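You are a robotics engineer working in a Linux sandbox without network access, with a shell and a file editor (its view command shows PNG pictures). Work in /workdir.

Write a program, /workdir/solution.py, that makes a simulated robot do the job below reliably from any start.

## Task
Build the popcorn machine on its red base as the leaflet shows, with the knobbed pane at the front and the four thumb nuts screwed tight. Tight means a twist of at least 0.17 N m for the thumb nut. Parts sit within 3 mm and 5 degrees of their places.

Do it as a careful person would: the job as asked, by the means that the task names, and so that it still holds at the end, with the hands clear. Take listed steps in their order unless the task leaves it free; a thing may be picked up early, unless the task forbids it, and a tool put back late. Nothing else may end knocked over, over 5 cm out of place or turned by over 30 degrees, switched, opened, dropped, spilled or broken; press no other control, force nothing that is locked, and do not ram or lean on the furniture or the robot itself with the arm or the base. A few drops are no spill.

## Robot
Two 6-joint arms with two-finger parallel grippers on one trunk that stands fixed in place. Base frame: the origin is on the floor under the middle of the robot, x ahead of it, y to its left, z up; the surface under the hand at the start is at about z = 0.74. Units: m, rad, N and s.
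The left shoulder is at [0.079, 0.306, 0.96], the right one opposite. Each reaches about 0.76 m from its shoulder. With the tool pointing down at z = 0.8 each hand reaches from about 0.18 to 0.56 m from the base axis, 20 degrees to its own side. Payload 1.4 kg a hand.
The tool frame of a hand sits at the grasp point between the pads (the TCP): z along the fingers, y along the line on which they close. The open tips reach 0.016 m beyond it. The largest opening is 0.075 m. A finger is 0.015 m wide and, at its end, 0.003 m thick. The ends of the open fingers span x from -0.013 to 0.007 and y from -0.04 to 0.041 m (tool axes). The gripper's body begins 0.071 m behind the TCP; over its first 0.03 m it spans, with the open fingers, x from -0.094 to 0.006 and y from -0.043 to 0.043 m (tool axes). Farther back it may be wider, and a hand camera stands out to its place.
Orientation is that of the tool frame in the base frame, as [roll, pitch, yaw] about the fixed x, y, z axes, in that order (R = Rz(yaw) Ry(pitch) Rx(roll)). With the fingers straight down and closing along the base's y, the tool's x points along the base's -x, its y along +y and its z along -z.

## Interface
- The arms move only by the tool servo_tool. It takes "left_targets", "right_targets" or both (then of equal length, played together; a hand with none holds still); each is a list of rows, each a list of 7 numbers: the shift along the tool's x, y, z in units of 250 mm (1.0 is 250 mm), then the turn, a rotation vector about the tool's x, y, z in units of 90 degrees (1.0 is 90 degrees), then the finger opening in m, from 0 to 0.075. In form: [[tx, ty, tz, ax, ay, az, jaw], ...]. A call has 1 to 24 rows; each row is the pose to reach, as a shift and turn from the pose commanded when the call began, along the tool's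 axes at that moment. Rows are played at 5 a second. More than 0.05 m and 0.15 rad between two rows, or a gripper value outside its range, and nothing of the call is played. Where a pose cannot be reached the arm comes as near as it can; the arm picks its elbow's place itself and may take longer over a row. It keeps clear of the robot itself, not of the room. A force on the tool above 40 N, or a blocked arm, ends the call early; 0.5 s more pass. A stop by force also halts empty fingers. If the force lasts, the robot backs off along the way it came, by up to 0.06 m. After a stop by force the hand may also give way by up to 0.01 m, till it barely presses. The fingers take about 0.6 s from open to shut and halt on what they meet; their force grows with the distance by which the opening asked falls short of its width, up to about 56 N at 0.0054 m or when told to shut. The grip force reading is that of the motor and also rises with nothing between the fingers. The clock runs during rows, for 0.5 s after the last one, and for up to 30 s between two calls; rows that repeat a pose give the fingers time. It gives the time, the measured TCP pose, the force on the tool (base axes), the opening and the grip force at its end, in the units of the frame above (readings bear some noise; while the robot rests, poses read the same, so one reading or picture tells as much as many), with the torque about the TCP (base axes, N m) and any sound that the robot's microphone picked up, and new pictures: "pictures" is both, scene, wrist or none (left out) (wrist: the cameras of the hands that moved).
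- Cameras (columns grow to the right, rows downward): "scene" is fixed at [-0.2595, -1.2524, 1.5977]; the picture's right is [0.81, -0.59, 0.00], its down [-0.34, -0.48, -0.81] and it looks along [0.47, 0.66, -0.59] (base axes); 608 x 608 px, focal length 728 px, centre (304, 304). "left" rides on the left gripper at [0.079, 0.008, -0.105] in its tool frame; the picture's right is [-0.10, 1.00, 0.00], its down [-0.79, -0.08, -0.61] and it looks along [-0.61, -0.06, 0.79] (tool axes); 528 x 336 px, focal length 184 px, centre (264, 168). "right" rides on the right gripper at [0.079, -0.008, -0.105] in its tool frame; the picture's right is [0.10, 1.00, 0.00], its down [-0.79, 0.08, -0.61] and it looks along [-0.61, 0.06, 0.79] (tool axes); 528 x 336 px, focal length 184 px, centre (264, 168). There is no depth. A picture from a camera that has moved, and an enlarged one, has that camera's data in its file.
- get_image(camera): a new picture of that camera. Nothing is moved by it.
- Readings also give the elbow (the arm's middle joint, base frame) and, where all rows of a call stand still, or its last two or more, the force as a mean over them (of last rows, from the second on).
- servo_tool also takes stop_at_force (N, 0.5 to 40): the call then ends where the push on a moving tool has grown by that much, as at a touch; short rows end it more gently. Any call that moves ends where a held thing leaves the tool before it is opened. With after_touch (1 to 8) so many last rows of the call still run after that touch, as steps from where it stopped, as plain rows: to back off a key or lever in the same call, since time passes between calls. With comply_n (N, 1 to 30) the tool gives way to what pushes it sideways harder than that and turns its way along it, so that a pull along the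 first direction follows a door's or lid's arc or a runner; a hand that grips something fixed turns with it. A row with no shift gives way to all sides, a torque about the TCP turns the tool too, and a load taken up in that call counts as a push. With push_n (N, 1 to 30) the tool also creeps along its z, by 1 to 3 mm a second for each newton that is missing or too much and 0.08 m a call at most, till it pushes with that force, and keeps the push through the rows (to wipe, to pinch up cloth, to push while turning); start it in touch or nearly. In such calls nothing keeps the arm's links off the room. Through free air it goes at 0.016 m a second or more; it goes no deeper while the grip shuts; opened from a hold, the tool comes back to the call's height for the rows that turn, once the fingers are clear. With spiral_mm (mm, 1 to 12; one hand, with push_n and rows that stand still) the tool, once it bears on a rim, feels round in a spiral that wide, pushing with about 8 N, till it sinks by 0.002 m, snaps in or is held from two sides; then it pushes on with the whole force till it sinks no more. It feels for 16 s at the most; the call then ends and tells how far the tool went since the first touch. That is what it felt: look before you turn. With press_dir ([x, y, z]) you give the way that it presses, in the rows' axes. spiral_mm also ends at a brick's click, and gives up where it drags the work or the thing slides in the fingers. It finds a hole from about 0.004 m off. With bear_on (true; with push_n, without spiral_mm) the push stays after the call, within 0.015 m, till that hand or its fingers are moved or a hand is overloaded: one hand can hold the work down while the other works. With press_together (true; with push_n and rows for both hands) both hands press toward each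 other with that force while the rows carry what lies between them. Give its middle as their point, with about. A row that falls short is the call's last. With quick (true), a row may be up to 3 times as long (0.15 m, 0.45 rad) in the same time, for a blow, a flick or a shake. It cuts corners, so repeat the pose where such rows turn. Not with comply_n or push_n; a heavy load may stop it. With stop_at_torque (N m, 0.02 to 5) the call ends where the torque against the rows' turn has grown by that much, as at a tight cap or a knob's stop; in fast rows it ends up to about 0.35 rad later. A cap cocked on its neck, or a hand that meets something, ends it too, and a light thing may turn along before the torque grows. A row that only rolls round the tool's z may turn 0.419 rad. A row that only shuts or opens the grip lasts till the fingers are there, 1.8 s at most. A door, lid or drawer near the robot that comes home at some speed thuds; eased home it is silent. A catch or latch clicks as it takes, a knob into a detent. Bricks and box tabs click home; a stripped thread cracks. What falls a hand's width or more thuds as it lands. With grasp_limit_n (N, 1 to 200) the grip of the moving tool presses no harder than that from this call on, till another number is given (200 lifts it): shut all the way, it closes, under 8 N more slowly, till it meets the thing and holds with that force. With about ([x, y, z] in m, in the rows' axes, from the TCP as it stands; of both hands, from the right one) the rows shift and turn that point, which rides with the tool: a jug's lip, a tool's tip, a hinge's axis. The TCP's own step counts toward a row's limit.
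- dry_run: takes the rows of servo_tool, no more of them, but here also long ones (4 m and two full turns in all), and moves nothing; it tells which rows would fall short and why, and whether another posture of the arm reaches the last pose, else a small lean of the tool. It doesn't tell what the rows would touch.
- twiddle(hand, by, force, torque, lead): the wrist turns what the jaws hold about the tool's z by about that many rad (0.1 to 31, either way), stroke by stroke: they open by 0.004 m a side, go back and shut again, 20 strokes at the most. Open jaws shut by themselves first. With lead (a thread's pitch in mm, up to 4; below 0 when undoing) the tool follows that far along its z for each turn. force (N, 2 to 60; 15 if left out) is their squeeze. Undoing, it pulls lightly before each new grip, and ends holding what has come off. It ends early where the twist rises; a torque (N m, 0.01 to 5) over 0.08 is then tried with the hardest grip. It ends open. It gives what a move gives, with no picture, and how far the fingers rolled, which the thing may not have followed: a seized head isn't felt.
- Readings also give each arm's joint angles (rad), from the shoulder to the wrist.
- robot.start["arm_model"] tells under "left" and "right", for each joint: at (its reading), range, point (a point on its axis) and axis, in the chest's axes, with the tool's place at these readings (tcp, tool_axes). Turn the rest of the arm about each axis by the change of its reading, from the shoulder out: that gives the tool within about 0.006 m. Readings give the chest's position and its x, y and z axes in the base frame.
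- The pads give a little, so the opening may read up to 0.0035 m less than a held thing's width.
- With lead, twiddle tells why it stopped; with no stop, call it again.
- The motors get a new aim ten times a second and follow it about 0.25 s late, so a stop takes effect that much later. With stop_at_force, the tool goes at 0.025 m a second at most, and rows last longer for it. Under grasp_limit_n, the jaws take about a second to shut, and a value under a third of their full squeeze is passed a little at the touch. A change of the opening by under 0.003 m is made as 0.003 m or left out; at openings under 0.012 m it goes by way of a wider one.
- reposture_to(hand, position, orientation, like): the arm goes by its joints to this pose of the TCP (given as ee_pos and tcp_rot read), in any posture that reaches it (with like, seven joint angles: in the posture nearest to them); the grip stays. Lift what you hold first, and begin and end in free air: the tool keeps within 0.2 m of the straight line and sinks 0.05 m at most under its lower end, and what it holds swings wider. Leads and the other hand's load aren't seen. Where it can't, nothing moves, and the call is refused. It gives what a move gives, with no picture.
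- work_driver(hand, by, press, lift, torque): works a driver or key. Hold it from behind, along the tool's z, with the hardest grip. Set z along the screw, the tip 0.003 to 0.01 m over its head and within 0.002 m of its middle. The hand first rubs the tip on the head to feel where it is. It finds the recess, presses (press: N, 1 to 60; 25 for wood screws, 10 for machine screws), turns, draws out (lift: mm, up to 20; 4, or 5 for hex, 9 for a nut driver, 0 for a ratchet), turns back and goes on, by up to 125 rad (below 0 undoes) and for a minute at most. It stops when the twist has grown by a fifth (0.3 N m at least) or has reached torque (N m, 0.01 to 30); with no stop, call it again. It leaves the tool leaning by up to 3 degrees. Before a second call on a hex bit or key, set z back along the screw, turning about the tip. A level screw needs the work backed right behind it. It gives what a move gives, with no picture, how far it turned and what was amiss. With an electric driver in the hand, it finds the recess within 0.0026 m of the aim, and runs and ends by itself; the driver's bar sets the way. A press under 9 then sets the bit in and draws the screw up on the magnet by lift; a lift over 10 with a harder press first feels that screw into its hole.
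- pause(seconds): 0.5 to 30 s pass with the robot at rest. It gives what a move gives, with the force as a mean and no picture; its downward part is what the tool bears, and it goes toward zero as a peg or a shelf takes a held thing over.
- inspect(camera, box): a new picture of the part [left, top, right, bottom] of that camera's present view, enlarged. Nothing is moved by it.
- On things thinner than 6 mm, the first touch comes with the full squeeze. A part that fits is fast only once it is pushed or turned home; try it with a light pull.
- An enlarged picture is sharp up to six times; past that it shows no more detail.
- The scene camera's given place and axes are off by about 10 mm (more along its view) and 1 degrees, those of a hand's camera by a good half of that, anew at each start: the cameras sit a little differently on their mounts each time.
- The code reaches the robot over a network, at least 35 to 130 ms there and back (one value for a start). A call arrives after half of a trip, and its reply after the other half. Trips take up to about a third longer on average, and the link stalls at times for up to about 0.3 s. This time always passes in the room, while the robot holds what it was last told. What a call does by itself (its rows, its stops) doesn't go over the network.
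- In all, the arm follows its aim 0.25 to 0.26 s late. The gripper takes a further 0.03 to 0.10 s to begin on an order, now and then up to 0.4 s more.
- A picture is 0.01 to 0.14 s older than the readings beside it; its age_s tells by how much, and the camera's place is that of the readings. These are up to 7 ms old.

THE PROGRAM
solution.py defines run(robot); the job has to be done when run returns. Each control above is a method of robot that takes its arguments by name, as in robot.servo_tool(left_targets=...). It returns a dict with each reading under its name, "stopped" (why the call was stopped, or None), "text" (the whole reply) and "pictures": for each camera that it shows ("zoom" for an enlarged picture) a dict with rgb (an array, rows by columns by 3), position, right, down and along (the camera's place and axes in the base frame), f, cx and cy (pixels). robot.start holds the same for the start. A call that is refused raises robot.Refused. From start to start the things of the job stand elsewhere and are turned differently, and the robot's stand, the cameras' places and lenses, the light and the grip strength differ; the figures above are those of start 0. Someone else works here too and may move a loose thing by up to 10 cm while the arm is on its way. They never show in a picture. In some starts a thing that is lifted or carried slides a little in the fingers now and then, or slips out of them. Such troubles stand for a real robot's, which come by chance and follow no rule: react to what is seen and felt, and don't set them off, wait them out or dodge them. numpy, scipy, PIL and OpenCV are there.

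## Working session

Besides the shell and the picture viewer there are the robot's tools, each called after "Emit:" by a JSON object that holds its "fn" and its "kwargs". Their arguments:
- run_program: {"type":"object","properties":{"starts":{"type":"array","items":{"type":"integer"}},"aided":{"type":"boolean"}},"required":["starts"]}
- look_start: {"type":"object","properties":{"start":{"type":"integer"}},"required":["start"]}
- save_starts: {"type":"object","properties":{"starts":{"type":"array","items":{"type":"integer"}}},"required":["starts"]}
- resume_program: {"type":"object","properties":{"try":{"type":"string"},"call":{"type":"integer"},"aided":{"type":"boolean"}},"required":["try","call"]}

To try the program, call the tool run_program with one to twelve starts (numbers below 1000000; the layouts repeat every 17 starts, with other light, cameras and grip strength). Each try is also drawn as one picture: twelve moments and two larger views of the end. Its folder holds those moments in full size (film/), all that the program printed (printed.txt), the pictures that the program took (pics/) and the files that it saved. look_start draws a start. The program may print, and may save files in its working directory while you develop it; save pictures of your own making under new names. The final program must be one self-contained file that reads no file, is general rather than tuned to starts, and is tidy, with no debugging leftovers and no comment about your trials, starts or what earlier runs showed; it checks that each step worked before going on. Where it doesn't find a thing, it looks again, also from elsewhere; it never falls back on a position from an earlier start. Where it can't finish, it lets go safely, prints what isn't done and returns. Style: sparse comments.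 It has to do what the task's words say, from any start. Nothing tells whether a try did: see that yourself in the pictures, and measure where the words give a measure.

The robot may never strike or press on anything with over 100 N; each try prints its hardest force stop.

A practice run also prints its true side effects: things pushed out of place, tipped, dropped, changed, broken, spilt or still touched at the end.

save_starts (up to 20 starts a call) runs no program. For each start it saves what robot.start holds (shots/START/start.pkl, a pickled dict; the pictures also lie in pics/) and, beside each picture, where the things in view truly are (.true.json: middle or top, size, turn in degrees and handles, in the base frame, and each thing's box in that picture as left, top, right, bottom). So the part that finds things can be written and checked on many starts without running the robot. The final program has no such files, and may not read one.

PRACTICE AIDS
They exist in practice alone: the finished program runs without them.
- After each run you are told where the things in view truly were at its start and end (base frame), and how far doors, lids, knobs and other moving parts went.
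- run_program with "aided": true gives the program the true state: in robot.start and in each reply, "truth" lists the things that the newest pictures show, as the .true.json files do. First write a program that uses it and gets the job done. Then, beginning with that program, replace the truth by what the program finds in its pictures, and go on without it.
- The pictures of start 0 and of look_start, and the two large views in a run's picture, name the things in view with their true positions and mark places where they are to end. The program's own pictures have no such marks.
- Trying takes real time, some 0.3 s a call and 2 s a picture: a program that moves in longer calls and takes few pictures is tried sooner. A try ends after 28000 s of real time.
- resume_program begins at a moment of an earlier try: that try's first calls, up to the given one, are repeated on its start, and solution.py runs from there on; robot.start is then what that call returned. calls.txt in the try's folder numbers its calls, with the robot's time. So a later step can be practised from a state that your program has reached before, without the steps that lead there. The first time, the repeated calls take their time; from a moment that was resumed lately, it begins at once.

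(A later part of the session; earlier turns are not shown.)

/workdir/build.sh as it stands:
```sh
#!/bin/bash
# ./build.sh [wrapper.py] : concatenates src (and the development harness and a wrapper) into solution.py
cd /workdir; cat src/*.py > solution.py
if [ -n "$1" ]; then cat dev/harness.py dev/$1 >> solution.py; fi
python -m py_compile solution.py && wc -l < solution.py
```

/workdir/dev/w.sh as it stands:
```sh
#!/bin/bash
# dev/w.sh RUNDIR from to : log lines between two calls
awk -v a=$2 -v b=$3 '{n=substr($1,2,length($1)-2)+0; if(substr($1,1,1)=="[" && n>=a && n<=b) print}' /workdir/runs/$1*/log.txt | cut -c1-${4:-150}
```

```bash
cd /workdir; dev/w.sh 033_start12 2478 2830 125 | grep -E "gap|TROUBLE|!|hover|settle|PROBE|relay|refind|nut turned|stroke |view" | sed -E 's/ +/ /g; s/persist>install>//; s/; the commanded.*//' | awk '!/hover|settle/ || NR%3==0' | head -60
```

```text
[2483] gap nut 23.2
[2484] ! servo_tool {'stopped': 'stopped in row 5 (right hand): the held thing left the tool
[2485] TROUBLE the nut is not where it was fetch>pick>pick>reach>line>steer>send>send:746
[2488] view left 0.25 0.14 0.0 0.0
[2492] view right 0.26 0.29 0.0 0.0
[2496] refind nut 0.53 [ 1.8 -33.2 -6.9 -6.6 -3.1 576.7]
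[2508] gap nut 23.4
[2511] view left 0.3 0.97 0.0 0.0
[2519] hover [ 0. -0.1 -1.1 -16.6 -19.8 0. ]
[2534] hover [-3.6 2.4 -4.6 7.3 12.7 -0. ]
[2541] settle 4 -2.0 [ 1.3 -0. 1.9 5.4 -5. -1.7] [-0. 0.3 -3.2]
[2544] settle 7 -2.4 [ 1.1 1.9 2.1 18. -8.5 4.7] [-0.4 0.1 -3.1]
[2553] settle 4 -1.2 [-0.5 0.1 1.1 2.1 -1.6 2.8] [ 0. 0.2 -2.8]
[2556] settle 7 -1.1 [-1.5 1.3 1. 5.9 1.9 1.7] [ 0. -0. -3.3]
[2565] settle 4 -2.0 [-0.1 0.1 1.9 4.6 1.7 -4. ] [ 0.1 0.1 -3.4]
[2568] settle 7 -2.3 [ 1.6 1.4 2.1 3.1 -9.7 1.9] [ 0.1 0. -4.3]
[2585] hover [-3.1 3. -3.6 12.2 6.2 -0. ]
[2595] view left 0.31 0.97 0.0 0.0
[2613] hover [ 3.3 -1.3 -0.6 -1.3 5.3 0. ]
[2624] settle 3 -3.5 [ 1.5 1.5 3.3 11.6 -5.5 -5.7] [ 0.4 -0.3 -3.9]
[2627] settle 6 -2.8 [-0.2 1.1 2.7 7.7 -6.7 -0.5] [-0.1 -0.2 -3.7]
[2640] hover [ 0.1 1.3 3.2 -2.9 -6.9 -0. ]
[2651] settle 3 -3.3 [ 2.1 -1.1 3.2 2.9 -7.5 -9. ] [ 0.7 0.7 -5.1]
[2654] settle 6 -3.1 [ 0.7 -0.5 2.9 8.3 -8.5 -0.2] [-0.1 -0.1 -3.5]
[2663] settle 3 -2.4 [ 0.3 0.5 2.3 5.6 -4.6 1.5] [ 0.6 -0. -3.1]
[2666] settle 6 -2.1 [ 0.7 0.2 2. 6.8 -3.9 -6.4] [-0.1 0.2 -3.4]
[2679] hover [-2.2 -0.7 -0.6 -0.3 1.3 -0. ]
[2686] settle 4 -3.6 [ 0.4 1. 3.5 8.7 -3.2 -2.3] [ 0. 0.2 -4.1]
[2689] settle 7 -3.8 [-0.1 1.3 3.7 5.6 -4.9 0.4] [ 0.3 0.3 -5. ]
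[2692] TROUBLE the nut missed its stud start_nut:2031
[2696] view left 0.3 0.98 0.0 0.0
[2704] hover [-0.4 0.6 -0.9 -2.2 4.6 -0. ]
[2719] hover [ 1.1 -1.4 -0.3 -1.1 2.8 -0. ]
[2726] settle 4 -2.6 [-1. 0.1 2.5 8.3 -7.5 5.9] [-0.2 0.3 -2.6]
[2729] settle 7 -2.5 [-0.3 0.2 2.4 5.7 -7.1 6.4] [ 0.1 0.4 -3.7]
[2744] settle 3 -3.1 [ 0.3 -1.6 3. 8.8 0.8 -2.2] [ 0.7 0.2 -5.7]
[2750] PROBE [-16.3 5.4 -0.7] [ 0.6 0. -0. ]
[2754] nut turned [-23.2 21.5 -0. ] [0.06, -0.09, 0.07]
[2755] ! servo_tool {'heard': 'thud'}
[2762] TROUBLE the nut is not where it was tighten>pinch:2045
[2765] view right 0.26 0.78 0.0 0.0
[2769] view left 0.28 0.99 0.0 0.0
[2775] refind nut 0.0 [ 158.3 -457.5 -189.9 -75.3 -9.9 1365. ]
[2809] refind nut 0.58 [ -66.5 -9.5 -189.8 -75.5 -10. 1362.8]
[2809] relay nut right 2.52 [ 484.9 -205.2 738.2] [ 0. 0. 19.5] [ 0.5 -0.5 -0.8]
[2819] gap nut 23.1
[2822] ! servo_tool {'stopped': 'stopped in row 6 (right hand): the held thing left the tool
[2823] TROUBLE the nut is not where it was fetch>relay>set_down>travel>glide>send>send:746
[2826] view right 0.26 -0.1 0.0 0.0
[2830] view left 0.25 0.51 0.0 0.0
```

```bash
cd /workdir && wc -l src/*.py && ./build.sh && python dev/sim.py 029_start20/cp_drag.pkl 8 | grep -v "^   " | tail -20
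```

```text
   177 src/10_geometry.py
   254 src/20_shapes.py
   186 src/30_vision.py
   186 src/40_arm.py
   136 src/50_world.py
    52 src/60_survey.py
    92 src/62_search.py
    87 src/64_kinds.py
   169 src/70_scene.py
   198 src/74_handling.py
   260 src/76_moving.py
   206 src/78_assembly.py
    98 src/79_screwing.py
   186 src/80_job.py
  2287 total
2287
8 post cpu 9 sim 80 pics 20 calls 33
9 narrow pane cpu 5 sim 62 pics 21 calls 25
10 narrow pane cpu 4 sim 96 pics 22 calls 39
11 wide pane cpu 2 sim 60 pics 21 calls 25
12 knobbed pane cpu 3 sim 60 pics 21 calls 25
13 roof cpu 2 sim 44 pics 16 calls 18
14 nut cpu 4 sim 106 pics 16 calls 43
15 nut cpu 6 sim 119 pics 16 calls 49
16 nut cpu 3 sim 113 pics 16 calls 47
17 nut cpu 3 sim 113 pics 16 calls 47
18 cup cpu 3 sim 43 pics 16 calls 18
19 sign cpu 4 sim 76 pics 22 calls 31
```

```bash
cd /workdir && cat src/78_assembly.py src/79_screwing.py
```

```text
# ---------------------------------------------------------------- fitting the parts

SLACK = spread_of(0.15, 1.5)
PLACED = spread_of(3, 30)
WOBBLE = {'post': spread_of(0.3, 11), 'roof': spread_of((1.2, 1.2, 0.4), (3, 3, 10)), 'stud': spread_of((2, 2, 1), 3)}


def circling(count, turns):
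    angles = np.arange(count) * 2 * PI * turns / count
    return np.c_[np.cos(angles), np.sin(angles), 0 * angles] * np.minimum(1, np.arange(count)[::-1, None] / 3)


class Fitting(Moving):
    """Fits the part in the right hand; poses and forces are in the base's frame, points in the part's."""

    def where(self):
        return inv(self.base.pose()) @ self.right.held.pose()

    def tool_for(self, T):
        return self.base.pose() @ T @ inv(self.right.held.local)

    def bear(self, poses, force=0 * Z, at=0 * Z):
        if not self.right.steer(self.tool_for(poses), force @ self.base.pose()[:3, :3].T, apply(self.right.held.local, at)):
            raise Trouble('the right arm was stopped')

    def lean(self, point):
        """How far the mates stand from their goals near this point."""
        shifts, weights = [0 * Z], [1]
        for mate in [mate for mate in self.mates if mate.name == self.mates[-1].name]:
            near = apply(inv(mate.goal), point).clip(mate.shape.hull.min(0), mate.shape.hull.max(0))
            shifts.append(apply(mate.local, near) - apply(mate.goal, near))
            weights.append((norm(apply(mate.goal, near) - point) + 0.01) ** -4)
        return np.average(shifts, 0, weights) * (1, 1, 0)

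    def sight(self, thing, at=0 * Z):
        """Measure the base, a part and its mates with both cameras; the left camera's own error is worked out with them."""
        bodies, focus = [self.base, thing, *self.mates], apply(thing.pose(), at)
        level = upright((*self.base.pose()[:2, 3], self.table + BASE_TOP), yaw_of(self.base.pose()))
        priors, spreads = zip((level, STEADY), in_hand(thing) if self.right.held is thing else (thing.pose(), PLACED),
                              *((level @ mate.local, WOBBLE[mate.name]) for mate in self.mates))
        total = np.linalg.inv(block_diag(*spreads, 2 * STEADY))
        pulls, maps, shown = np.zeros(len(total)), np.eye(len(total)).reshape(len(bodies) + 1, 6, -1), set()
        for k in range(2, len(bodies)):
            maps[k, :, :6] = lever(priors[k][:3, 3] - level[:3, 3])
        watched = bodies[any(mate.name == 'roof' for mate in self.mates):]
        for arm in (self.right, self.left):
            pictures = [arm.close_up(np.concatenate([body.points(0.008) for body in watched])), arm.close_up(around(focus, 0.025))]
            for k, (body, prior) in enumerate(zip(bodies, priors)):
                if body not in watched or self.blind(arm, body):
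                    continue
                depends = maps[k] + lever(prior[:3, 3] - focus) @ maps[-1] * (arm is self.left)
                gain = np.linalg.solve(total, depends.T).T
                found = self.match(self.views(body.shape, pictures, body), nudge(prior, gain @ pulls), spreads[k] / 2 + gain @ depends.T,
                                   slips(thing) if body is self.right.held else ())
                if found:
                    T, _, information, pull = found
                    damped = depends.T @ np.linalg.inv(2 * np.eye(6) + information @ SLACK)
                    total += damped @ information @ depends
                    pulls += damped @ (pull + information @ diff(T, prior))
                    shown.add(body)
        if shown <= {thing} or thing not in shown:
            raise Lost(self.base if shown <= {thing} else thing)
        steps = maps @ np.linalg.solve(total, pulls)
        log('   sight', *(diff(nudge(prior, step), body.pose()) * 1000 for body, prior, step in zip(bodies[:2], priors, steps)), steps[-1] * 1000)
        for body, prior, step in zip(bodies, priors, steps):
            body.put(nudge(prior, step), body.carrier)
        log('   leans', [self.lean(apply(mate.goal, mate.shape.hull[:, 2].max() * Z))[:2] * 1000 for mate in self.mates])

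    def hover(self, wanted, at=0 * Z, tolerance=0.002):
        """Bring the held part to a pose, by sight; gives that pose as shifted with the mates."""
        thing = self.right.held
        target = pose(self.lean(apply(wanted, at))) @ wanted
        for _ in range(4):
            self.right.reach(self.tool_for(target), 0.004, 0.008)
            self.sight(thing, at)
            if not thing.shape.period:
                respin = spun(yaw_of(inv(self.where()) @ wanted))
                thing.local, thing.grip = thing.local @ respin, inv(respin) @ thing.grip
            target = pose(self.lean(apply(wanted, at))) @ wanted
            miss = diff(self.where() @ pose(at), target @ pose(at))
            log('hover', miss * 1000)
            miss = norm(miss * (1, 1, 0.5, 0.05, 0.05, 0.05))
            if miss < tolerance:
                break
        if miss > 2 * tolerance:
            raise Trouble('the %s could not be held over its place' % thing.name)
        return target

    def approach(self, rim, depth):
        """Hold the part over its seat, with the left camera watching its foot."""
        arm, thing = self.right, self.right.held
        self.rest(self.left)
        height = next((h for h in (0.055, 0.04) if thing.kind.passable and np.isfinite(self.awkwardness(up(h) @ rim))), 0.025)
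        self.travel(arm, arm.joints(self.tool_for(up(height) @ rim))[0])
        watched = apply(self.base.pose() @ up(0.003) @ rim, thing.foot())
        tools = self.tool_for(up(np.array([0, -depth / 2, -depth])) @ rim)
        self.view(self.left, thing, watched, 0.2, unit(watched.mean(0) - (arm.pose() @ arm.mount)[:3, 3]),
                  arm.joints(np.r_[tools, tools[2:] @ up(-0.035)])[0])
        if thing.kind.passable:
            self.sight(thing)
        self.check_hold(arm)
        self.hover(up(0.015) @ rim, tolerance=0.005)

    def awkwardness(self, T):
        tools = self.tool_for(T)[None, None]
        return (self.effort(self.right, tools) + self.crowding(self.right, tools, self.right.gap, [self.right.held]))[0]

    def tuck(self, rim, attempt):
        """Start a square foot in its socket: lean it, dip the low corner in, slide that home and straighten up."""
        side = self.right.held.grip[:3, 1]
        corners = [0.01 * (i * np.cross(side, Z) + j * side) for i, j in CORNERS]
        leanings = [rim @ about(corner, np.cross(Z, unit(corner)) * 0.14) for corner in corners]
        (usable,) = cheapest(np.array([self.awkwardness(T) for T in leanings]) + 0.3 * (CORNERS[:, 0] < 0), 3)
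        if not len(usable):
            raise Trouble('there is no room to lean the post')
        corner, leaning = corners[usable[attempt % len(usable)]], leanings[usable[attempt % len(usable)]]
        toward = rim[:3, :3] @ unit(corner)
        short = pose(-0.004 * toward) @ leaning
        self.hover(up(0.003) @ short, corner)
        self.bear(between(up(0.003) @ short, up(-0.002) @ short, 6), np.linspace(0, -1.5, 6)[:, None] * Z, corner)
        log('  landed', (apply(self.where(), corner) - apply(rim, corner)) * 1000, toward, self.right.force())
        self.bear(between(up(-0.002) @ short, up(-0.003) @ leaning, 8), np.linspace(0.2, 1.5, 8)[:, None] * toward - 1.5 * Z, corner)
        log('  slid', (apply(self.where(), corner) - apply(rim, corner)) * 1000)
        twist = spun(0.025 * circling(16, 4)[:, 0])
        self.bear(between(up(-0.003) @ leaning, up(-0.006) @ rim, 16) @ twist, np.linspace(1.2, 0.3, 16)[:, None] * toward - 2 * Z, corner)
        log('  straight', diff(self.where(), rim) * 1000)
        return norm(diff(self.where(), rim)[:2]) < 0.004

    def catch(self, T, corner, way, bias=0 * Z):
        """Lower a corner into its groove; if it lands beside it, push it across till it drops in."""
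        spot, along, stray = apply(T, corner), np.cross(way, Z), 0.0
        self.bear(between(self.where(), up(-0.004) @ T, 6), np.linspace(0, 1, 6)[:, None] * bias, corner)
        if (apply(self.where(), corner) - spot) @ way > 0.003:
            way = -way
        for push in np.arange(0, 3.1, 0.3):
            moved = apply(self.where(), corner) - spot
            log('  catch', round(push, 1), round(moved @ way * 1000, 1), moved * 1000, self.right.force())
            if moved[2] < -0.0035 or moved @ way > 0.008:
                return abs(moved @ way) < 0.008
            stray = np.clip(stray + 0.6 * moved @ along, -0.003, 0.003)
            aim = (moved @ way + 0.001) * way - stray * along + (min(moved[2], 0.001) - 0.003) * Z
            self.bear([pose(aim) @ T] * 2, bias + push * way - 1.2 * Z, corner)
        return False

    def lodge(self, T, corner, along, across):
        """Press a pane's end against its post and work it from side to side; True if it has gone home in the groove."""
        sway = circling(18, 2)[:, 1:2] * across
        self.bear(pose(0.0035 * sway + 0.002 * along) @ between(self.where(), T, 18), 0.5 * along + 0.4 * sway, corner)
        moved = apply(self.where(), corner) - apply(T, corner)
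        log('  lodged', round(moved @ along * 1000, 1), round(moved @ across * 1000, 1), round(moved[2] * 1000, 1))
        return moved @ along > -0.0005 and abs(moved @ across) < 0.006

    def slot(self, rim, half, dip, way):
        """Start a plate in its grooves: first the end under the hand, with the other lifted clear of its stud, then that."""
        plate = self.right.held
        rigid, side = plate.name == 'sign', np.sign(plate.grip[0, 3] - 0.02 * plate.grip[0, 2])
        end, tilt = min(itertools.product((1, -1), (0.12,) if rigid else (0.2, 0.16)),
                        key=lambda lean: self.awkwardness(rim @ about(lean[0] * half * X, lean[0] * lean[1] * Y)) - 0.4 * lean[0] * side - 9 * lean[1])
        first, along, across, inset = end * half * X, end * rim[:3, 0], way * rim[:3, 1], 0.002 if rigid else 0.0008
        start = pose(0.003 * Z - inset * (along + across)) @ rim @ about(first, tilt * end * Y)
        log('  slot', end, tilt, way)
        if not self.catch(up(-0.003) @ self.hover(start, first), first, across):
            return False
        raised = about(first, 0.0015 / half * end * Y)
        dipped = rim @ about(-first, dip / (2 * half) * end * Y) @ about(first, inset / (2 * half) * way * end * Z) @ raised
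        if not rigid and not self.lodge(dipped, first, along, across):
            return False
        over = self.hover(pose((0.0017 if rigid else 0.0007) * along) @ dipped, -first, 0.003 if rigid else 0.002)
        log('  second', (apply(self.where(), -first) - apply(over, -first)) * 1000, (apply(self.where(), first) - apply(rim, first)) * 1000, along, across)
        return self.catch(over @ inv(raised), -first, across, 0.8 * rigid * along)

    def above(self, T):
        """How far the highest corner of the held part still is above where it would be at T."""
        hull = self.right.held.shape.hull
        return (apply(self.where(), hull) - apply(T, hull))[:, 2].max()

    def settle(self, T, deep):
        """Land the held part at T and circle ever wider, bearing lightly, till all of it has dropped this deep."""
        self.bear(between(self.where(), up(-deep - 0.0015) @ T, 5))
        for radius in (3, 4, 5, 6, 7):
            log('  settle', radius, round(-self.above(T) * 1000, 1), diff(self.where(), T) * 1000, self.right.force())
            if self.above(T) < -deep:
                break
            T = pose((self.where() - T)[:3, 3] * (0.3, 0.3, 0)) @ T
            rounds = radius * MM * circling(16, 1.75) + (min(self.above(T), 0) - 0.0003 * radius) * Z
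            self.bear(pose(rounds) @ T @ spun(0.015 * circling(16, 4)[:, 0]), -2 * Z)
        return self.above(T) < -deep

    def sink(self, goal, sway):
        """Lower the held part to its goal by stages, circling where it sticks; True once it is there."""
        stalls = 0
        for _ in range(16):
            strength, low = min(0.3 + 0.35 * stalls, 1), max(self.above(goal) - (0.015 if stalls else 0.03), 0)
            heights = np.r_[np.linspace(self.where()[2, 3] - goal[2, 3], low, 6)[1:], [low] * 8 * bool(stalls or not low)]
            rounds = circling(len(heights), len(heights) / 6)
            self.bear(up(heights) @ goal @ spun(0.02 * strength * rounds[:, 0]), rounds * sway * strength - (2 + 2 * strength) * Z)
            log('  sunk', stalls, diff(self.where(), goal) * 1000)
            if stalls and self.where()[2, 3] - goal[2, 3] < (0.0038 if self.mates else 0.002):
                foot = self.right.held.foot()
                return norm((apply(self.where(), foot) - apply(goal, foot))[:, :2], axis=1).max() < 0.008
            stalls = stalls + 1 if not low or self.above(goal) > low + 0.006 else 0
            if stalls == 4:
                break
        return False


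# ---------------------------------------------------------------- the thumb nuts

TIGHT = 0.28
WRIST_FRICTION = 0.11
NUT_OPENING = 0.037
RUN_DOWN = 4.5


class Screwing(Fitting):
    def stroke(self, goal, tilt):
        """The longest run of tool poses, at this tilt, that turns a nut at this goal clockwise."""
        place, arm = (self.base.pose() @ goal)[:3, 3], self.right
        tools = tool(place + 0.0205 * Z, bearing(arm, place) - degrees(-150, 150, 7.5), np.full(41, tilt))
        free = self.effort(arm, up(np.array([0, 0.03]))[None] @ tools[:, None]) < 1.0
        free[free] = np.isfinite(self.crowding(arm, up(0.002) @ tools[free][:, None], NUT_OPENING, self.named('nut')))
        return max((tools[i:j] for i, j in np.flatnonzero(np.diff(np.r_[0, free, 0])).reshape(-1, 2)), key=len, default=tools[:0])[:24]

    def stroke_costs(self, goal):
        """For each grip on a nut, how short a stroke it allows."""
        lengths = np.array([len(self.stroke(goal, tilt)) for tilt in TILTS])
        log('strokes', lengths)
        costs = np.where(lengths > 6, 1.2 * (1 - lengths / max(lengths.max(), 1)) + 0.5 * (TILTS > 0.65), np.inf)
        return np.resize(costs, len(KINDS['nut'].grips))

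    def start_nut(self, goal, depth):
        """Set the held nut on its stud and give it a first turn."""
        arm, nut, stud = self.right, self.right.held, self.mates[-1]
        tools = self.stroke(goal, np.arccos(-nut.grip[2, 2]) * -np.sign(nut.grip[2, 0]))
        if len(tools) < 5:
            raise Trouble('there is no room to turn the nut')
        poses = goal @ spun(yaw_of(inv(self.base.pose() @ goal) @ tools @ inv(nut.grip)))
        self.approach(up(depth) @ poses[0], depth)
        for _ in range(4):
            over = self.hover(up(depth + 0.003) @ poses[0], tolerance=0.0015)
            if self.settle(up(stud.local[2, 3] + depth - over[2, 3]) @ over, 0.0015):
                break
            self.bear(between(self.where(), over, 3))
        else:
            raise Trouble('the nut missed its stud')
        probe(self, stud)
        poses = up(-0.001) @ pose(self.where()[:3, 3] - goal[:3, 3]) @ poses
        self.rest(self.left)
        arm.grip(0, 2, grasp_limit_n=15)
        self.bear(poses, -2.5 * Z)
        log('  nut turned', diff(self.where(), goal)[:3] * 1000, arm.torque)
        self.let_go(arm, self.base)
        nut.turns = len(poses) / 48

    def pinch(self, nut, squeeze):
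        self.right.grip(0, 2, grasp_limit_n=squeeze)
        if not nut.kind.least < self.right.gap < nut.kind.width + 0.004:
            self.right.grip(NUT_OPENING)
            raise Lost(nut)

    def wring(self, tools):
        """Turn on in small steps, feeling the twist; True once it is enough."""
        arm, angle, twists = self.right, 0.0, [0, 0]
        while angle < 0.13 * (len(tools) - 1) and arm.gap > KINDS['nut'].least:
            arm.steer([about(tools[0, :3, 3], -angle * Z) @ tools[0]] * 2, -0.7 * Z)
            twists.append(arm.torque[2] - WRIST_FRICTION)
            twist = np.mean(twists[-3:])
            log('   wring', round(angle * 1000), round(-diff(arm.pose(), tools[0])[5] * 1000), round(arm.torque[2], 2), diff(arm.pose(), tools[0])[:3] * 1000, round(arm.gap * 1000, 1))
            if twist > TIGHT or (angle > 0.4 and twist < 0.05):
                return twist > TIGHT
            angle += min((TIGHT - twist) / 7 + 0.01, 0.035)
        return False

    def tighten(self, nut, goal):
        """Run the nut down with a light grip till it binds, then wring it with a hard one."""
        arm, lengths = self.right, [len(self.stroke(goal, tilt)) - 8 * abs(tilt) for tilt in TILTS[:-1]]
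        tools = self.stroke(pose(self.lean(goal[:3, 3])) @ goal, TILTS[np.argmax(lengths)])
        self.rest(self.left)
        arm.jaw = NUT_OPENING
        self.travel(arm, arm.joints(up(0.03) @ tools[0])[0])
        binds = bound = tight = False
        for count in range(int(12 * 48 / len(tools))):
            if norm(diff(arm.pose(), tools[0])[:3]) > 0.002:
                arm.reach(tools[0], 0.002, 0.006)
            self.pinch(nut, 200 if binds else 14)
            if binds:
                tight, bound, binds = self.wring(tools), True, False
            else:
                binds = not arm.steer(tools[1:], -0.7 * Z, stop_at_torque=0.1) or arm.torque[2] > WRIST_FRICTION + 0.1
                log('  stroke', count, len(tools), round(arm.torque[2], 2), round(arm.gap * 1000, 1), diff(arm.pose(), tools[-1]) * 1000)
            done = norm(diff(tools, arm.pose())[:, 3:], axis=1).argmin()
            nut.turns += done / 48
            arm.grip(NUT_OPENING, 3)
            if tight:
                break
            arm.steer(tools[done::-1])
        arm.line(up(0.03) @ arm.pose())
        nut.local = pose(self.lean(goal[:3, 3]) + 0.003 * Z * (not bound)) @ goal
        log('turns', nut.turns, tight)
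        if not tight:
            nut.turns *= bound
            raise Trouble('the nut did not come tight')
```

```bash
cd /workdir && cat src/80_job.py src/74_handling.py
```

```text
# ---------------------------------------------------------------- the job

ATTEMPTS = 8


class Job(Screwing):
    def seat(self, goal, depth):
        """Fit the held part at its goal, which lies this far below where it first meets its seat."""
        thing, rim = self.right.held, up(depth) @ goal
        self.approach(rim, depth)
        for attempt in range(4):
            if thing.name == 'post':
                started = self.tuck(rim, attempt)
            elif thing.kind.passable:
                started = self.slot(rim, thing.shape.hull[:, 0].max(), min(0.008, depth / 3), (-1) ** attempt)
            else:
                over = up(-0.004) @ self.hover(up(0.004) @ rim)
                started = not self.mates or self.settle(over, 0.003)
            if started and self.sink(pose(self.lean(goal[:3, 3]) * (thing.name != 'roof')) @ goal, 1 if thing.kind.level > 0.06 else 4):
                return
            self.bear(between(self.where(), up(0.008) @ rim, 4 + int(depth / 0.01)))
        raise Trouble('the %s did not go in' % thing.name)

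    def misfit(self, thing, goal):
        """How far a part on the base is from its goal; under 1 will do."""
        middle = thing.shape.hull[:, 2].max() / 2 * Z
        shift = (apply(thing.local, middle) - apply(goal, middle) - self.lean(apply(goal, middle))) @ goal[:3, :3]
        askew = wrap(yaw_of(inv(goal) @ thing.local), thing.shape.period) if thing.shape.period and thing.name != 'stirrer' else 0
        play = (7, 4.5) if thing.kind.passable else {'lid': 2.7, 'nut': 7}.get(thing.name, 4.5)
        return max(norm(shift[:2] / play) / MM, shift[2] / (0.003 if self.mates or thing.name == 'post' else 0.002), -shift[2] / 0.005,
                   norm(thing.local[:2, 2]) / 0.09, abs(askew) / (0.2 if thing.name == 'post' else 0.07))

    def sits(self, thing, goal):
        """Whether a part has come to rest at its goal; before saying no, both cameras look again from new places."""
        for again in (False, True):
            for arm in (self.right, self.left) * again:
                self.rest(self.left)
                self.view(arm, thing, thing.points()[::6], 0.2)
            try:
                self.sight(thing)
            except Lost:
                if again:
                    raise
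                continue
            log('PLACED', thing.name, diff(thing.local, goal) * 1000, round(self.misfit(thing, goal), 2))
            if self.misfit(thing, goal) < 1:
                return True
        return False

    def install(self, thing, goal, depth):
        if thing.name == 'nut':
            if thing.carrier is not self.base or not thing.turns:
                self.fetch(thing, turned(up(0.005) @ goal, 0), depth, self.stroke_costs(goal))
                self.start_nut(goal, depth)
            self.tighten(thing, goal)
        elif thing.carrier is not self.base or self.misfit(thing, goal) > 1:
            goal = self.fetch(thing, turned(goal, thing.shape.period), depth)
            self.seat(goal, depth)
            self.let_go(self.right, self.base)
        if thing.turns < RUN_DOWN and not self.sits(thing, goal):
            raise Trouble('the %s does not sit right' % thing.name)
        thing.fitted, thing.goal = True, goal
        thing.local = pose((thing.local - goal)[:3, 3] * (1, 1, 0) * (thing.name in ('roof', 'nut'))) @ goal
        self.rest(self.left)

    def back_off(self):
        for arm in sorted((self.left, self.right), key=lambda arm: bool(arm.held)):
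            for _ in range(6 if arm.held else 2):
                if self.clearance(arm, arm.q, arm.gap, load=arm.held and (arm.held, arm.held.local))[0] > 0.012:
                    break
                arm.line(up(0.03) @ arm.pose() if arm.held else arm.pose() @ up(-0.03))

    def refind(self, thing):
        """Look for a thing where it was, then round about there, then all over the table."""
        if isinstance(thing.carrier, Arm):
            self.travel(thing.carrier, thing.carrier.joints(up(0.02) @ thing.carrier.pose())[0])
            return
        if thing.dropped:
            below = upright((*thing.pose()[:2, 3], self.table + thing.kind.floor), yaw_of(thing.pose()))
            thing.local, thing.dropped = thing.home if norm((below - thing.home)[:2, 3]) < 0.02 else below, False
        place, pictures = thing.pose()[:3, 3], []
        if thing.carrier is None:
            place = np.r_[place[:2], self.table]
        arms = sorted((self.left, self.right), key=lambda arm: norm(place - shoulder(arm.side)))
        for arm in arms:
            self.rest(arm)
        for arm in arms:
            try:
                self.view(arm, thing, around(place + 0.05 * Z, 0.03), 0.28)
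            except Trouble:
                continue
            pictures.append(arm.close_up(around(place, 0.13)))
            shot('lost_%d' % Spy.n, pictures[-1])
            shown = self.look(arm, thing, 2 * NUDGED)
            self.rest(arm)
            if shown:
                return
        for shift in (None, 0, 0.15):
            for arm in arms * (shift is not None):
                pictures += self.sweep(arm, shift)
                self.rest(arm)
            survey = Survey(self, pictures)
            score, T = survey.find(thing.kind, thing=thing)
            if thing.kind.fallen is not None:
                score, T = max((score, T), survey.find(thing.kind, TUMBLED, thing, True), key=lambda found: found[0])
            log('refind', thing.name, round(score, 2), T is not None and diff(T, thing.pose()) * 1000)
            if score > 0.25:
                thing.put(T)
                return
        raise Trouble('the %s was not found again' % thing.name)

    def persist(self, action, *arguments):
        """Carry a step through, getting clear and looking again whenever it fails."""
        lost = None
        for attempt in range(ATTEMPTS):
            self.doubt = min(0.2 * attempt, 0.8)
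            try:
                if attempt:
                    self.back_off()
                if lost:
                    self.refind(lost)
                    lost = None
                return action(*arguments)
            except (Trouble, ValueError, self.right.robot.Refused) as trouble:
                log('TROUBLE', trouble, where_from(self))
                lost, last = getattr(trouble, 'thing', lost), trouble
        raise Trouble(last)

    def steps(self):
        """The leaflet's steps: part, its place on the base (mm), its turn, and how deep it goes in (mm)."""
        for name, z, depth in (('pan', -4, 58.5), ('heater', -0.8, 55), ('pot', 20.5, 34), ('stirrer', 24.6, 30), ('lid', 64.5, 4)):
            if min(self.take_costs(arm, self.named(name)[0]).min() for arm in (self.left, self.right)) == np.inf:
                self.persist(self.bring_base)
            yield name, (0, 0, z), 0, depth
        self.persist(self.bring_base)
        self.persist(self.keep_in_reach, self.named('roof')[0], up(0.13), 0.017)
        sockets = sorted(SOCKETS, key=lambda at: -norm(apply(self.base.pose(), np.r_[at, 0] * MM) - shoulder(-1)))
        yield from (('post', (*at, -27), 0, 27) for at in sockets)
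        yield from (('narrow pane', (way * sockets[0][0], 0, 0), PI / 2, 130) for way in (1, -1))
        yield from (('wide pane', (0, 65, 0), 0, 130), ('knobbed pane', (0, -65, 0), 0, 130), ('roof', (0, 0, 130), 0, 17))
        yield from (('nut', (*at, 138), 0, 9) for at in sockets)
        yield from (('cup', (0, 36, 119.7), 0, 18.3), ('sign', (0, -10, 143), 0, 15))

    def step(self, name, at, yaw, depth):
        thing = min((thing for thing in self.named(name) if not thing.fitted),
                    key=lambda thing: (name == 'nut' and min(self.take_costs(self.right, thing).min(), self.take_costs(self.left, thing).min() + 1),
                                       thing.pose()[0, 3]))
        goal = upright(np.array(at) * MM, yaw)
        self.mates = [mate for mate in self.things if mate.fitted and mate.name in WOBBLE
                      and mate.distance(apply(self.base.pose() @ goal, thing.shape.hull)).min() < 0.011]
        if name == 'nut':
            self.mates = [*self.named('roof'), Thing('stud', stud_shape(), goal, self.base)]
        self.persist(self.install, thing, goal, depth * MM)

    def put_back(self, arm):
        """Set a held thing down where it was taken, or failing that on whatever is below it."""
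        if arm.held and self.doubt < 0.3:
            self.rest(self.other(arm))
            self.set_down(arm, arm.held.home)
        elif arm.held:
            arm.line(up(self.table - arm.held.points()[:, 2].min()) @ arm.pose(), 0.005, stop_at_force=8)
            self.let_go(arm)

    def withdraw(self):
        """Put down whatever is still held and take both hands away."""
        for action in (self.put_back, self.rest):
            for arm in (self.left, self.right):
                try:
                    self.persist(action, arm)
                except Trouble as trouble:
                    print('While withdrawing:', trouble)


def run(robot):
    job = Job(robot)
    try:
        job.learn()
        for step in job.steps():
            job.step(*step)
    except Trouble as trouble:
        print('Stopped:', trouble)
    job.withdraw()
    left = [thing.name for thing in job.things if thing.kind and not thing.fitted and thing.name != 'base']
    print('Not done: ' + (', '.join(left) or 'everything') if left or not job.named('nut') else 'The popcorn machine is built.')


# ---------------------------------------------------------------- looking, picking up and putting down

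STEADY = spread_of(3, 4)
NUDGED = spread_of((6, 6, 2), (6, 6, 80))
GRIPPED = spread_of((4, 0.8, 4), (12, 80, 12))
LIFT, BACK = 0.04, 0.055


def up(height):
    return pose(np.asarray(height)[..., None] * Z)


def spun(angle):
    return upright((0, 0, 0), angle)


def turned(T, period):
    """All poses that are as good as T for a shape with this symmetry."""
    return T @ spun(np.arange(0, 2 * PI - 1e-6, period or PI / 12))


def around(point, size):
    return point + grid(*[(-size, size)] * 3).T


def in_hand(thing):
    """Where a held thing is expected, centred and square between the pads, and how far it may be from there."""
    hand, pinch = thing.carrier.pose(), thing.local @ thing.grip
    T = hand @ pose(-pinch[1, 3] * Y) @ about(pinch[:3, 3], np.cross(pinch[:3, 1], Y)) @ thing.local
    carry = lever(T[:3, 3] - hand[:3, 3]) @ np.kron(np.eye(2), hand[:3, :3])
    return T, carry @ GRIPPED @ carry.T + spread_of(0, (0, 0, 150 * (thing.name == 'stirrer')))


def slips(thing):
    """Poses to which a held thing may have slid or swung between the pads."""
    hand = thing.carrier.pose()
    return [up(-drop) @ about(hand[:3, 3], swing * hand[:3, 1]) @ in_hand(thing)[0]
            for swing in (0, 0.2, -0.2, 0.45, -0.45) for drop in (0.008, 0.016, 0.024, 0.034) if drop < thing.shape.hull[:, 2].max() / 2]


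def edge_on(thing, eyes):
    """How much too flat an angle these eyes have on a plate, to make it out."""
    ways = unit(apply(inv(thing.pose()), eyes) - thing.shape.hull.mean(0))
    return (0.55 - abs(ways[..., 1])).clip(0) * bool(thing.kind and thing.kind.passable)


def cheapest(costs, count):
    return np.unravel_index(np.argsort(costs, None)[:min(count, np.isfinite(costs).sum())], costs.shape)


def taking(T, grips):
    at = T @ grips
    return np.stack([at @ up(-BACK), at @ up(-BACK / 2), at, up(LIFT) @ at], -3)


def giving(T, grips, depth):
    at = T @ grips
    return np.stack([up(depth + 0.02) @ at, up(depth / 2) @ at, at, at @ up(-0.035)], -3)


class Handling(Scene):
    """Looks at single parts, picks them up and lets them go."""

    def match(self, views, prior, spread, others=()):
        """The best fit near the prior, or else near other poses; None if the pictures do not show the thing."""
        best, bar = None, -1
        starts = [prior, prior, *nudge(prior, self.random.multivariate_normal(np.zeros(6), spread, 3)), *others]
        for k, T in enumerate(starts):
            found = fit(views, T, spread, 50) if k else fit(views, T, spread / 4, 20)
            worth = merit(found, prior if k < 5 else T, spread) - 0.04 * (k > 0) - 0.04 * (k >= 5)
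            if worth > bar and found[1] > 0.38 and colour_match(views[0], found[0]) > 0.1:
                best, bar = found, worth
            if k and best and best[1] > 0.62:
                break
        seen(views, (best or found)[0], prior, best[1] if best else 0)
        return best

    def blind(self, arm, thing):
        return edge_on(thing, (arm.pose() @ arm.mount)[:3, 3]) > 0.33

    def look(self, arm, thing, spread=NUDGED):
        """Move the thing's estimate to where the arm's camera shows it; False if it does not."""
        if self.blind(arm, thing):
            return False
        pictures, prior, others = [arm.close_up(thing.points(0.015))], thing.pose(), ()
        if isinstance(thing.carrier, Arm):
            prior, spread = in_hand(thing)
            spread, others = spread + (arm is not thing.carrier) * 2 * STEADY, slips(thing)
        found = self.match(self.views(thing.shape, pictures, thing), prior, spread, others)
        if found:
            thing.put(found[0], thing.carrier)
        return bool(found)

    def view(self, arm, thing, points, distance=0.24, across=0 * Z, ahead=()):
        """Take the camera to where it looks down on points of a thing, across a given line and out of the other arm's way."""
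        draw, target, screens = self.random.uniform, points.mean(0), self.screens(arm, thing)
        pitch, far = draw(-0.4, 1.0, 3000), draw(0.95, 2.0, 3000) ** 2
        T = viewpoints(arm, target, far * distance, bearing(arm, target) + draw(-1.2, 1.2, 3000), pitch, draw(-0.8, 0.8, 3000))
        q, eyes = arm.joints(T)[0], (T @ arm.mount)[:, :3, 3]
        costs = 0.5 * (self.effort(arm, T[:, None]) + pitch) + 0.2 * norm(q - arm.q, axis=1) + 1.5 * far
        costs += 2 * (unit(eyes - target) @ across) ** 2 + 6 * edge_on(thing, eyes + thing.points().mean(0) - target)
        (ranked,), best = cheapest(costs, 3000), []
        while len(ranked) and len(best) < 60:
            some, ranked = ranked[:100], ranked[100:]
            balls = arm.balls(q[some], arm.jaw)
            room = np.min([self.apart(arm, *balls, theirs) for theirs in (self.other(arm).q, *ahead)], 0)
            best += list(some[(self.clearance(arm, q[some], arm.jaw) > 0.035) & (room > 0.055)])
        if not best:
            raise Trouble('no view for the %s arm' % arm.name)
        hidden = np.array([1 - unhidden(points, eye, screens).mean() for eye in eyes[best]])
        k = np.argmin(costs[best] + 3 * hidden + draw(0, self.doubt, len(best)))
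        log('view', arm.name, *(round(float(v[k]), 2) for v in (far[best] * distance, pitch[best], hidden, edge_on(thing, eyes[best]))))
        self.travel(arm, q[best[k]])

    def effort(self, arm, tools):
        """How awkward each run of tool poses is; infinite if out of reach."""
        q, room = arm.joints(tools)
        room = room.min(-1)
        return np.where(room > 0.03, 0.05 / room.clip(0.01) + 0.08 * (q[..., 4:] ** 2).sum(-1).mean(-1), np.inf)

    def crowding(self, arm, tools, jaw, skip=(), extra=()):
        """A cost for each run of tool poses that passes close to things; infinite if the hand would touch."""
        q, least = arm.joints(tools)[0], np.zeros(0)
        if len(q):
            least = self.clearance(arm, q.reshape(-1, 6), jaw, skip, partner=False, extra=extra).reshape(q.shape[:-1]).min(-1)
        return np.where(least > 0.0002, 0.002 / (least.clip(0) + 0.003), np.inf)

    def grasp(self, arm, thing, grip):
        """Close the hand on a thing, with the tool at this pose in the thing's frame."""
        kind = thing.kind
        arm.jaw = kind.opening
        near = inv(grip) @ up(0.018) @ grip if thing is self.base else up(-0.018)
        stages = (up(-BACK), NUDGED), (near, STEADY + NUDGED / 16)
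        if kind.passable:
            self.view(arm, thing, thing.points()[::6], 0.2)
            if not self.look(arm, thing, NUDGED + spread_of(0, 15)):
                raise Lost(thing)
        self.travel(arm, arm.joints(thing.pose() @ grip @ up(-BACK))[0])
        for standoff, spread in stages:
            arm.reach(thing.pose() @ grip @ standoff, 0.004)
            if kind.passable:
                continue
            before = thing.pose()
            if not self.look(arm, thing, spread):
                arm.line(before @ grip @ up(-BACK))
                raise Lost(thing)
            if norm(diff(thing.pose() @ grip, before @ grip)[:3]) > 0.003:
                arm.reach(thing.pose() @ grip @ standoff, 0.004)
        arm.reach(thing.pose() @ grip, 0.0025, 0.006)
        arm.grip(0, 6, grasp_limit_n=kind.squeeze)
        log('gap', thing.name, round(arm.gap * 1000, 1))
        if not kind.least < arm.gap < kind.width + 0.004:
            arm.grip(kind.opening)
            arm.line(arm.pose() @ up(-BACK))
            raise Lost(thing)
        thing.put(thing.pose(), arm)
        thing.grip, arm.held = grip, thing
        thing.put(in_hand(thing)[0], arm)

    def check_hold(self, arm):
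        """See how the thing lies in the hand; True if it has shifted there."""
        thing, before = arm.held, arm.held.pose()
        if not self.look(arm, thing) and not thing.kind.passable:
            log('not seen in hand')
        return norm(diff(thing.pose(), before)[:3]) > 0.005

    def pick(self, arm, thing, grip, lift=LIFT):
        self.rest(self.other(arm))
        if arm.held is thing:
            return
        self.grasp(arm, thing, grip)
        thing.home = thing.pose()
        raised = up(lift) @ thing.pose()
        for _ in range(3):
            arm.reach(raised @ inv(thing.local), 0.005)
            if not self.check_hold(arm):
                break

    def let_go(self, arm, carrier=None):
        thing = arm.held
        if thing.carrier is arm:
            thing.put(thing.pose(), carrier)
        arm.held, arm.sag = None, 0 * arm.sag
        arm.send([arm.q] * 4, arm.gap + 0.01)
        arm.line(arm.pose() @ up(-0.035))

    def set_down(self, arm, T):
        thing = arm.held
        self.travel(arm, arm.joints(up(LIFT) @ T @ inv(thing.local))[0])
        self.check_hold(arm)
        arm.reach(up(0.01) @ T @ inv(thing.local), 0.003)
        arm.line(up(-0.002) @ T @ inv(thing.local), 0.004, force=-1.5 * Z, at=thing.local[:3, 3])
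        self.let_go(arm)
        thing.put(pose((thing.pose() - T)[:3, 3] * (1, 1, 0)) @ T)
```

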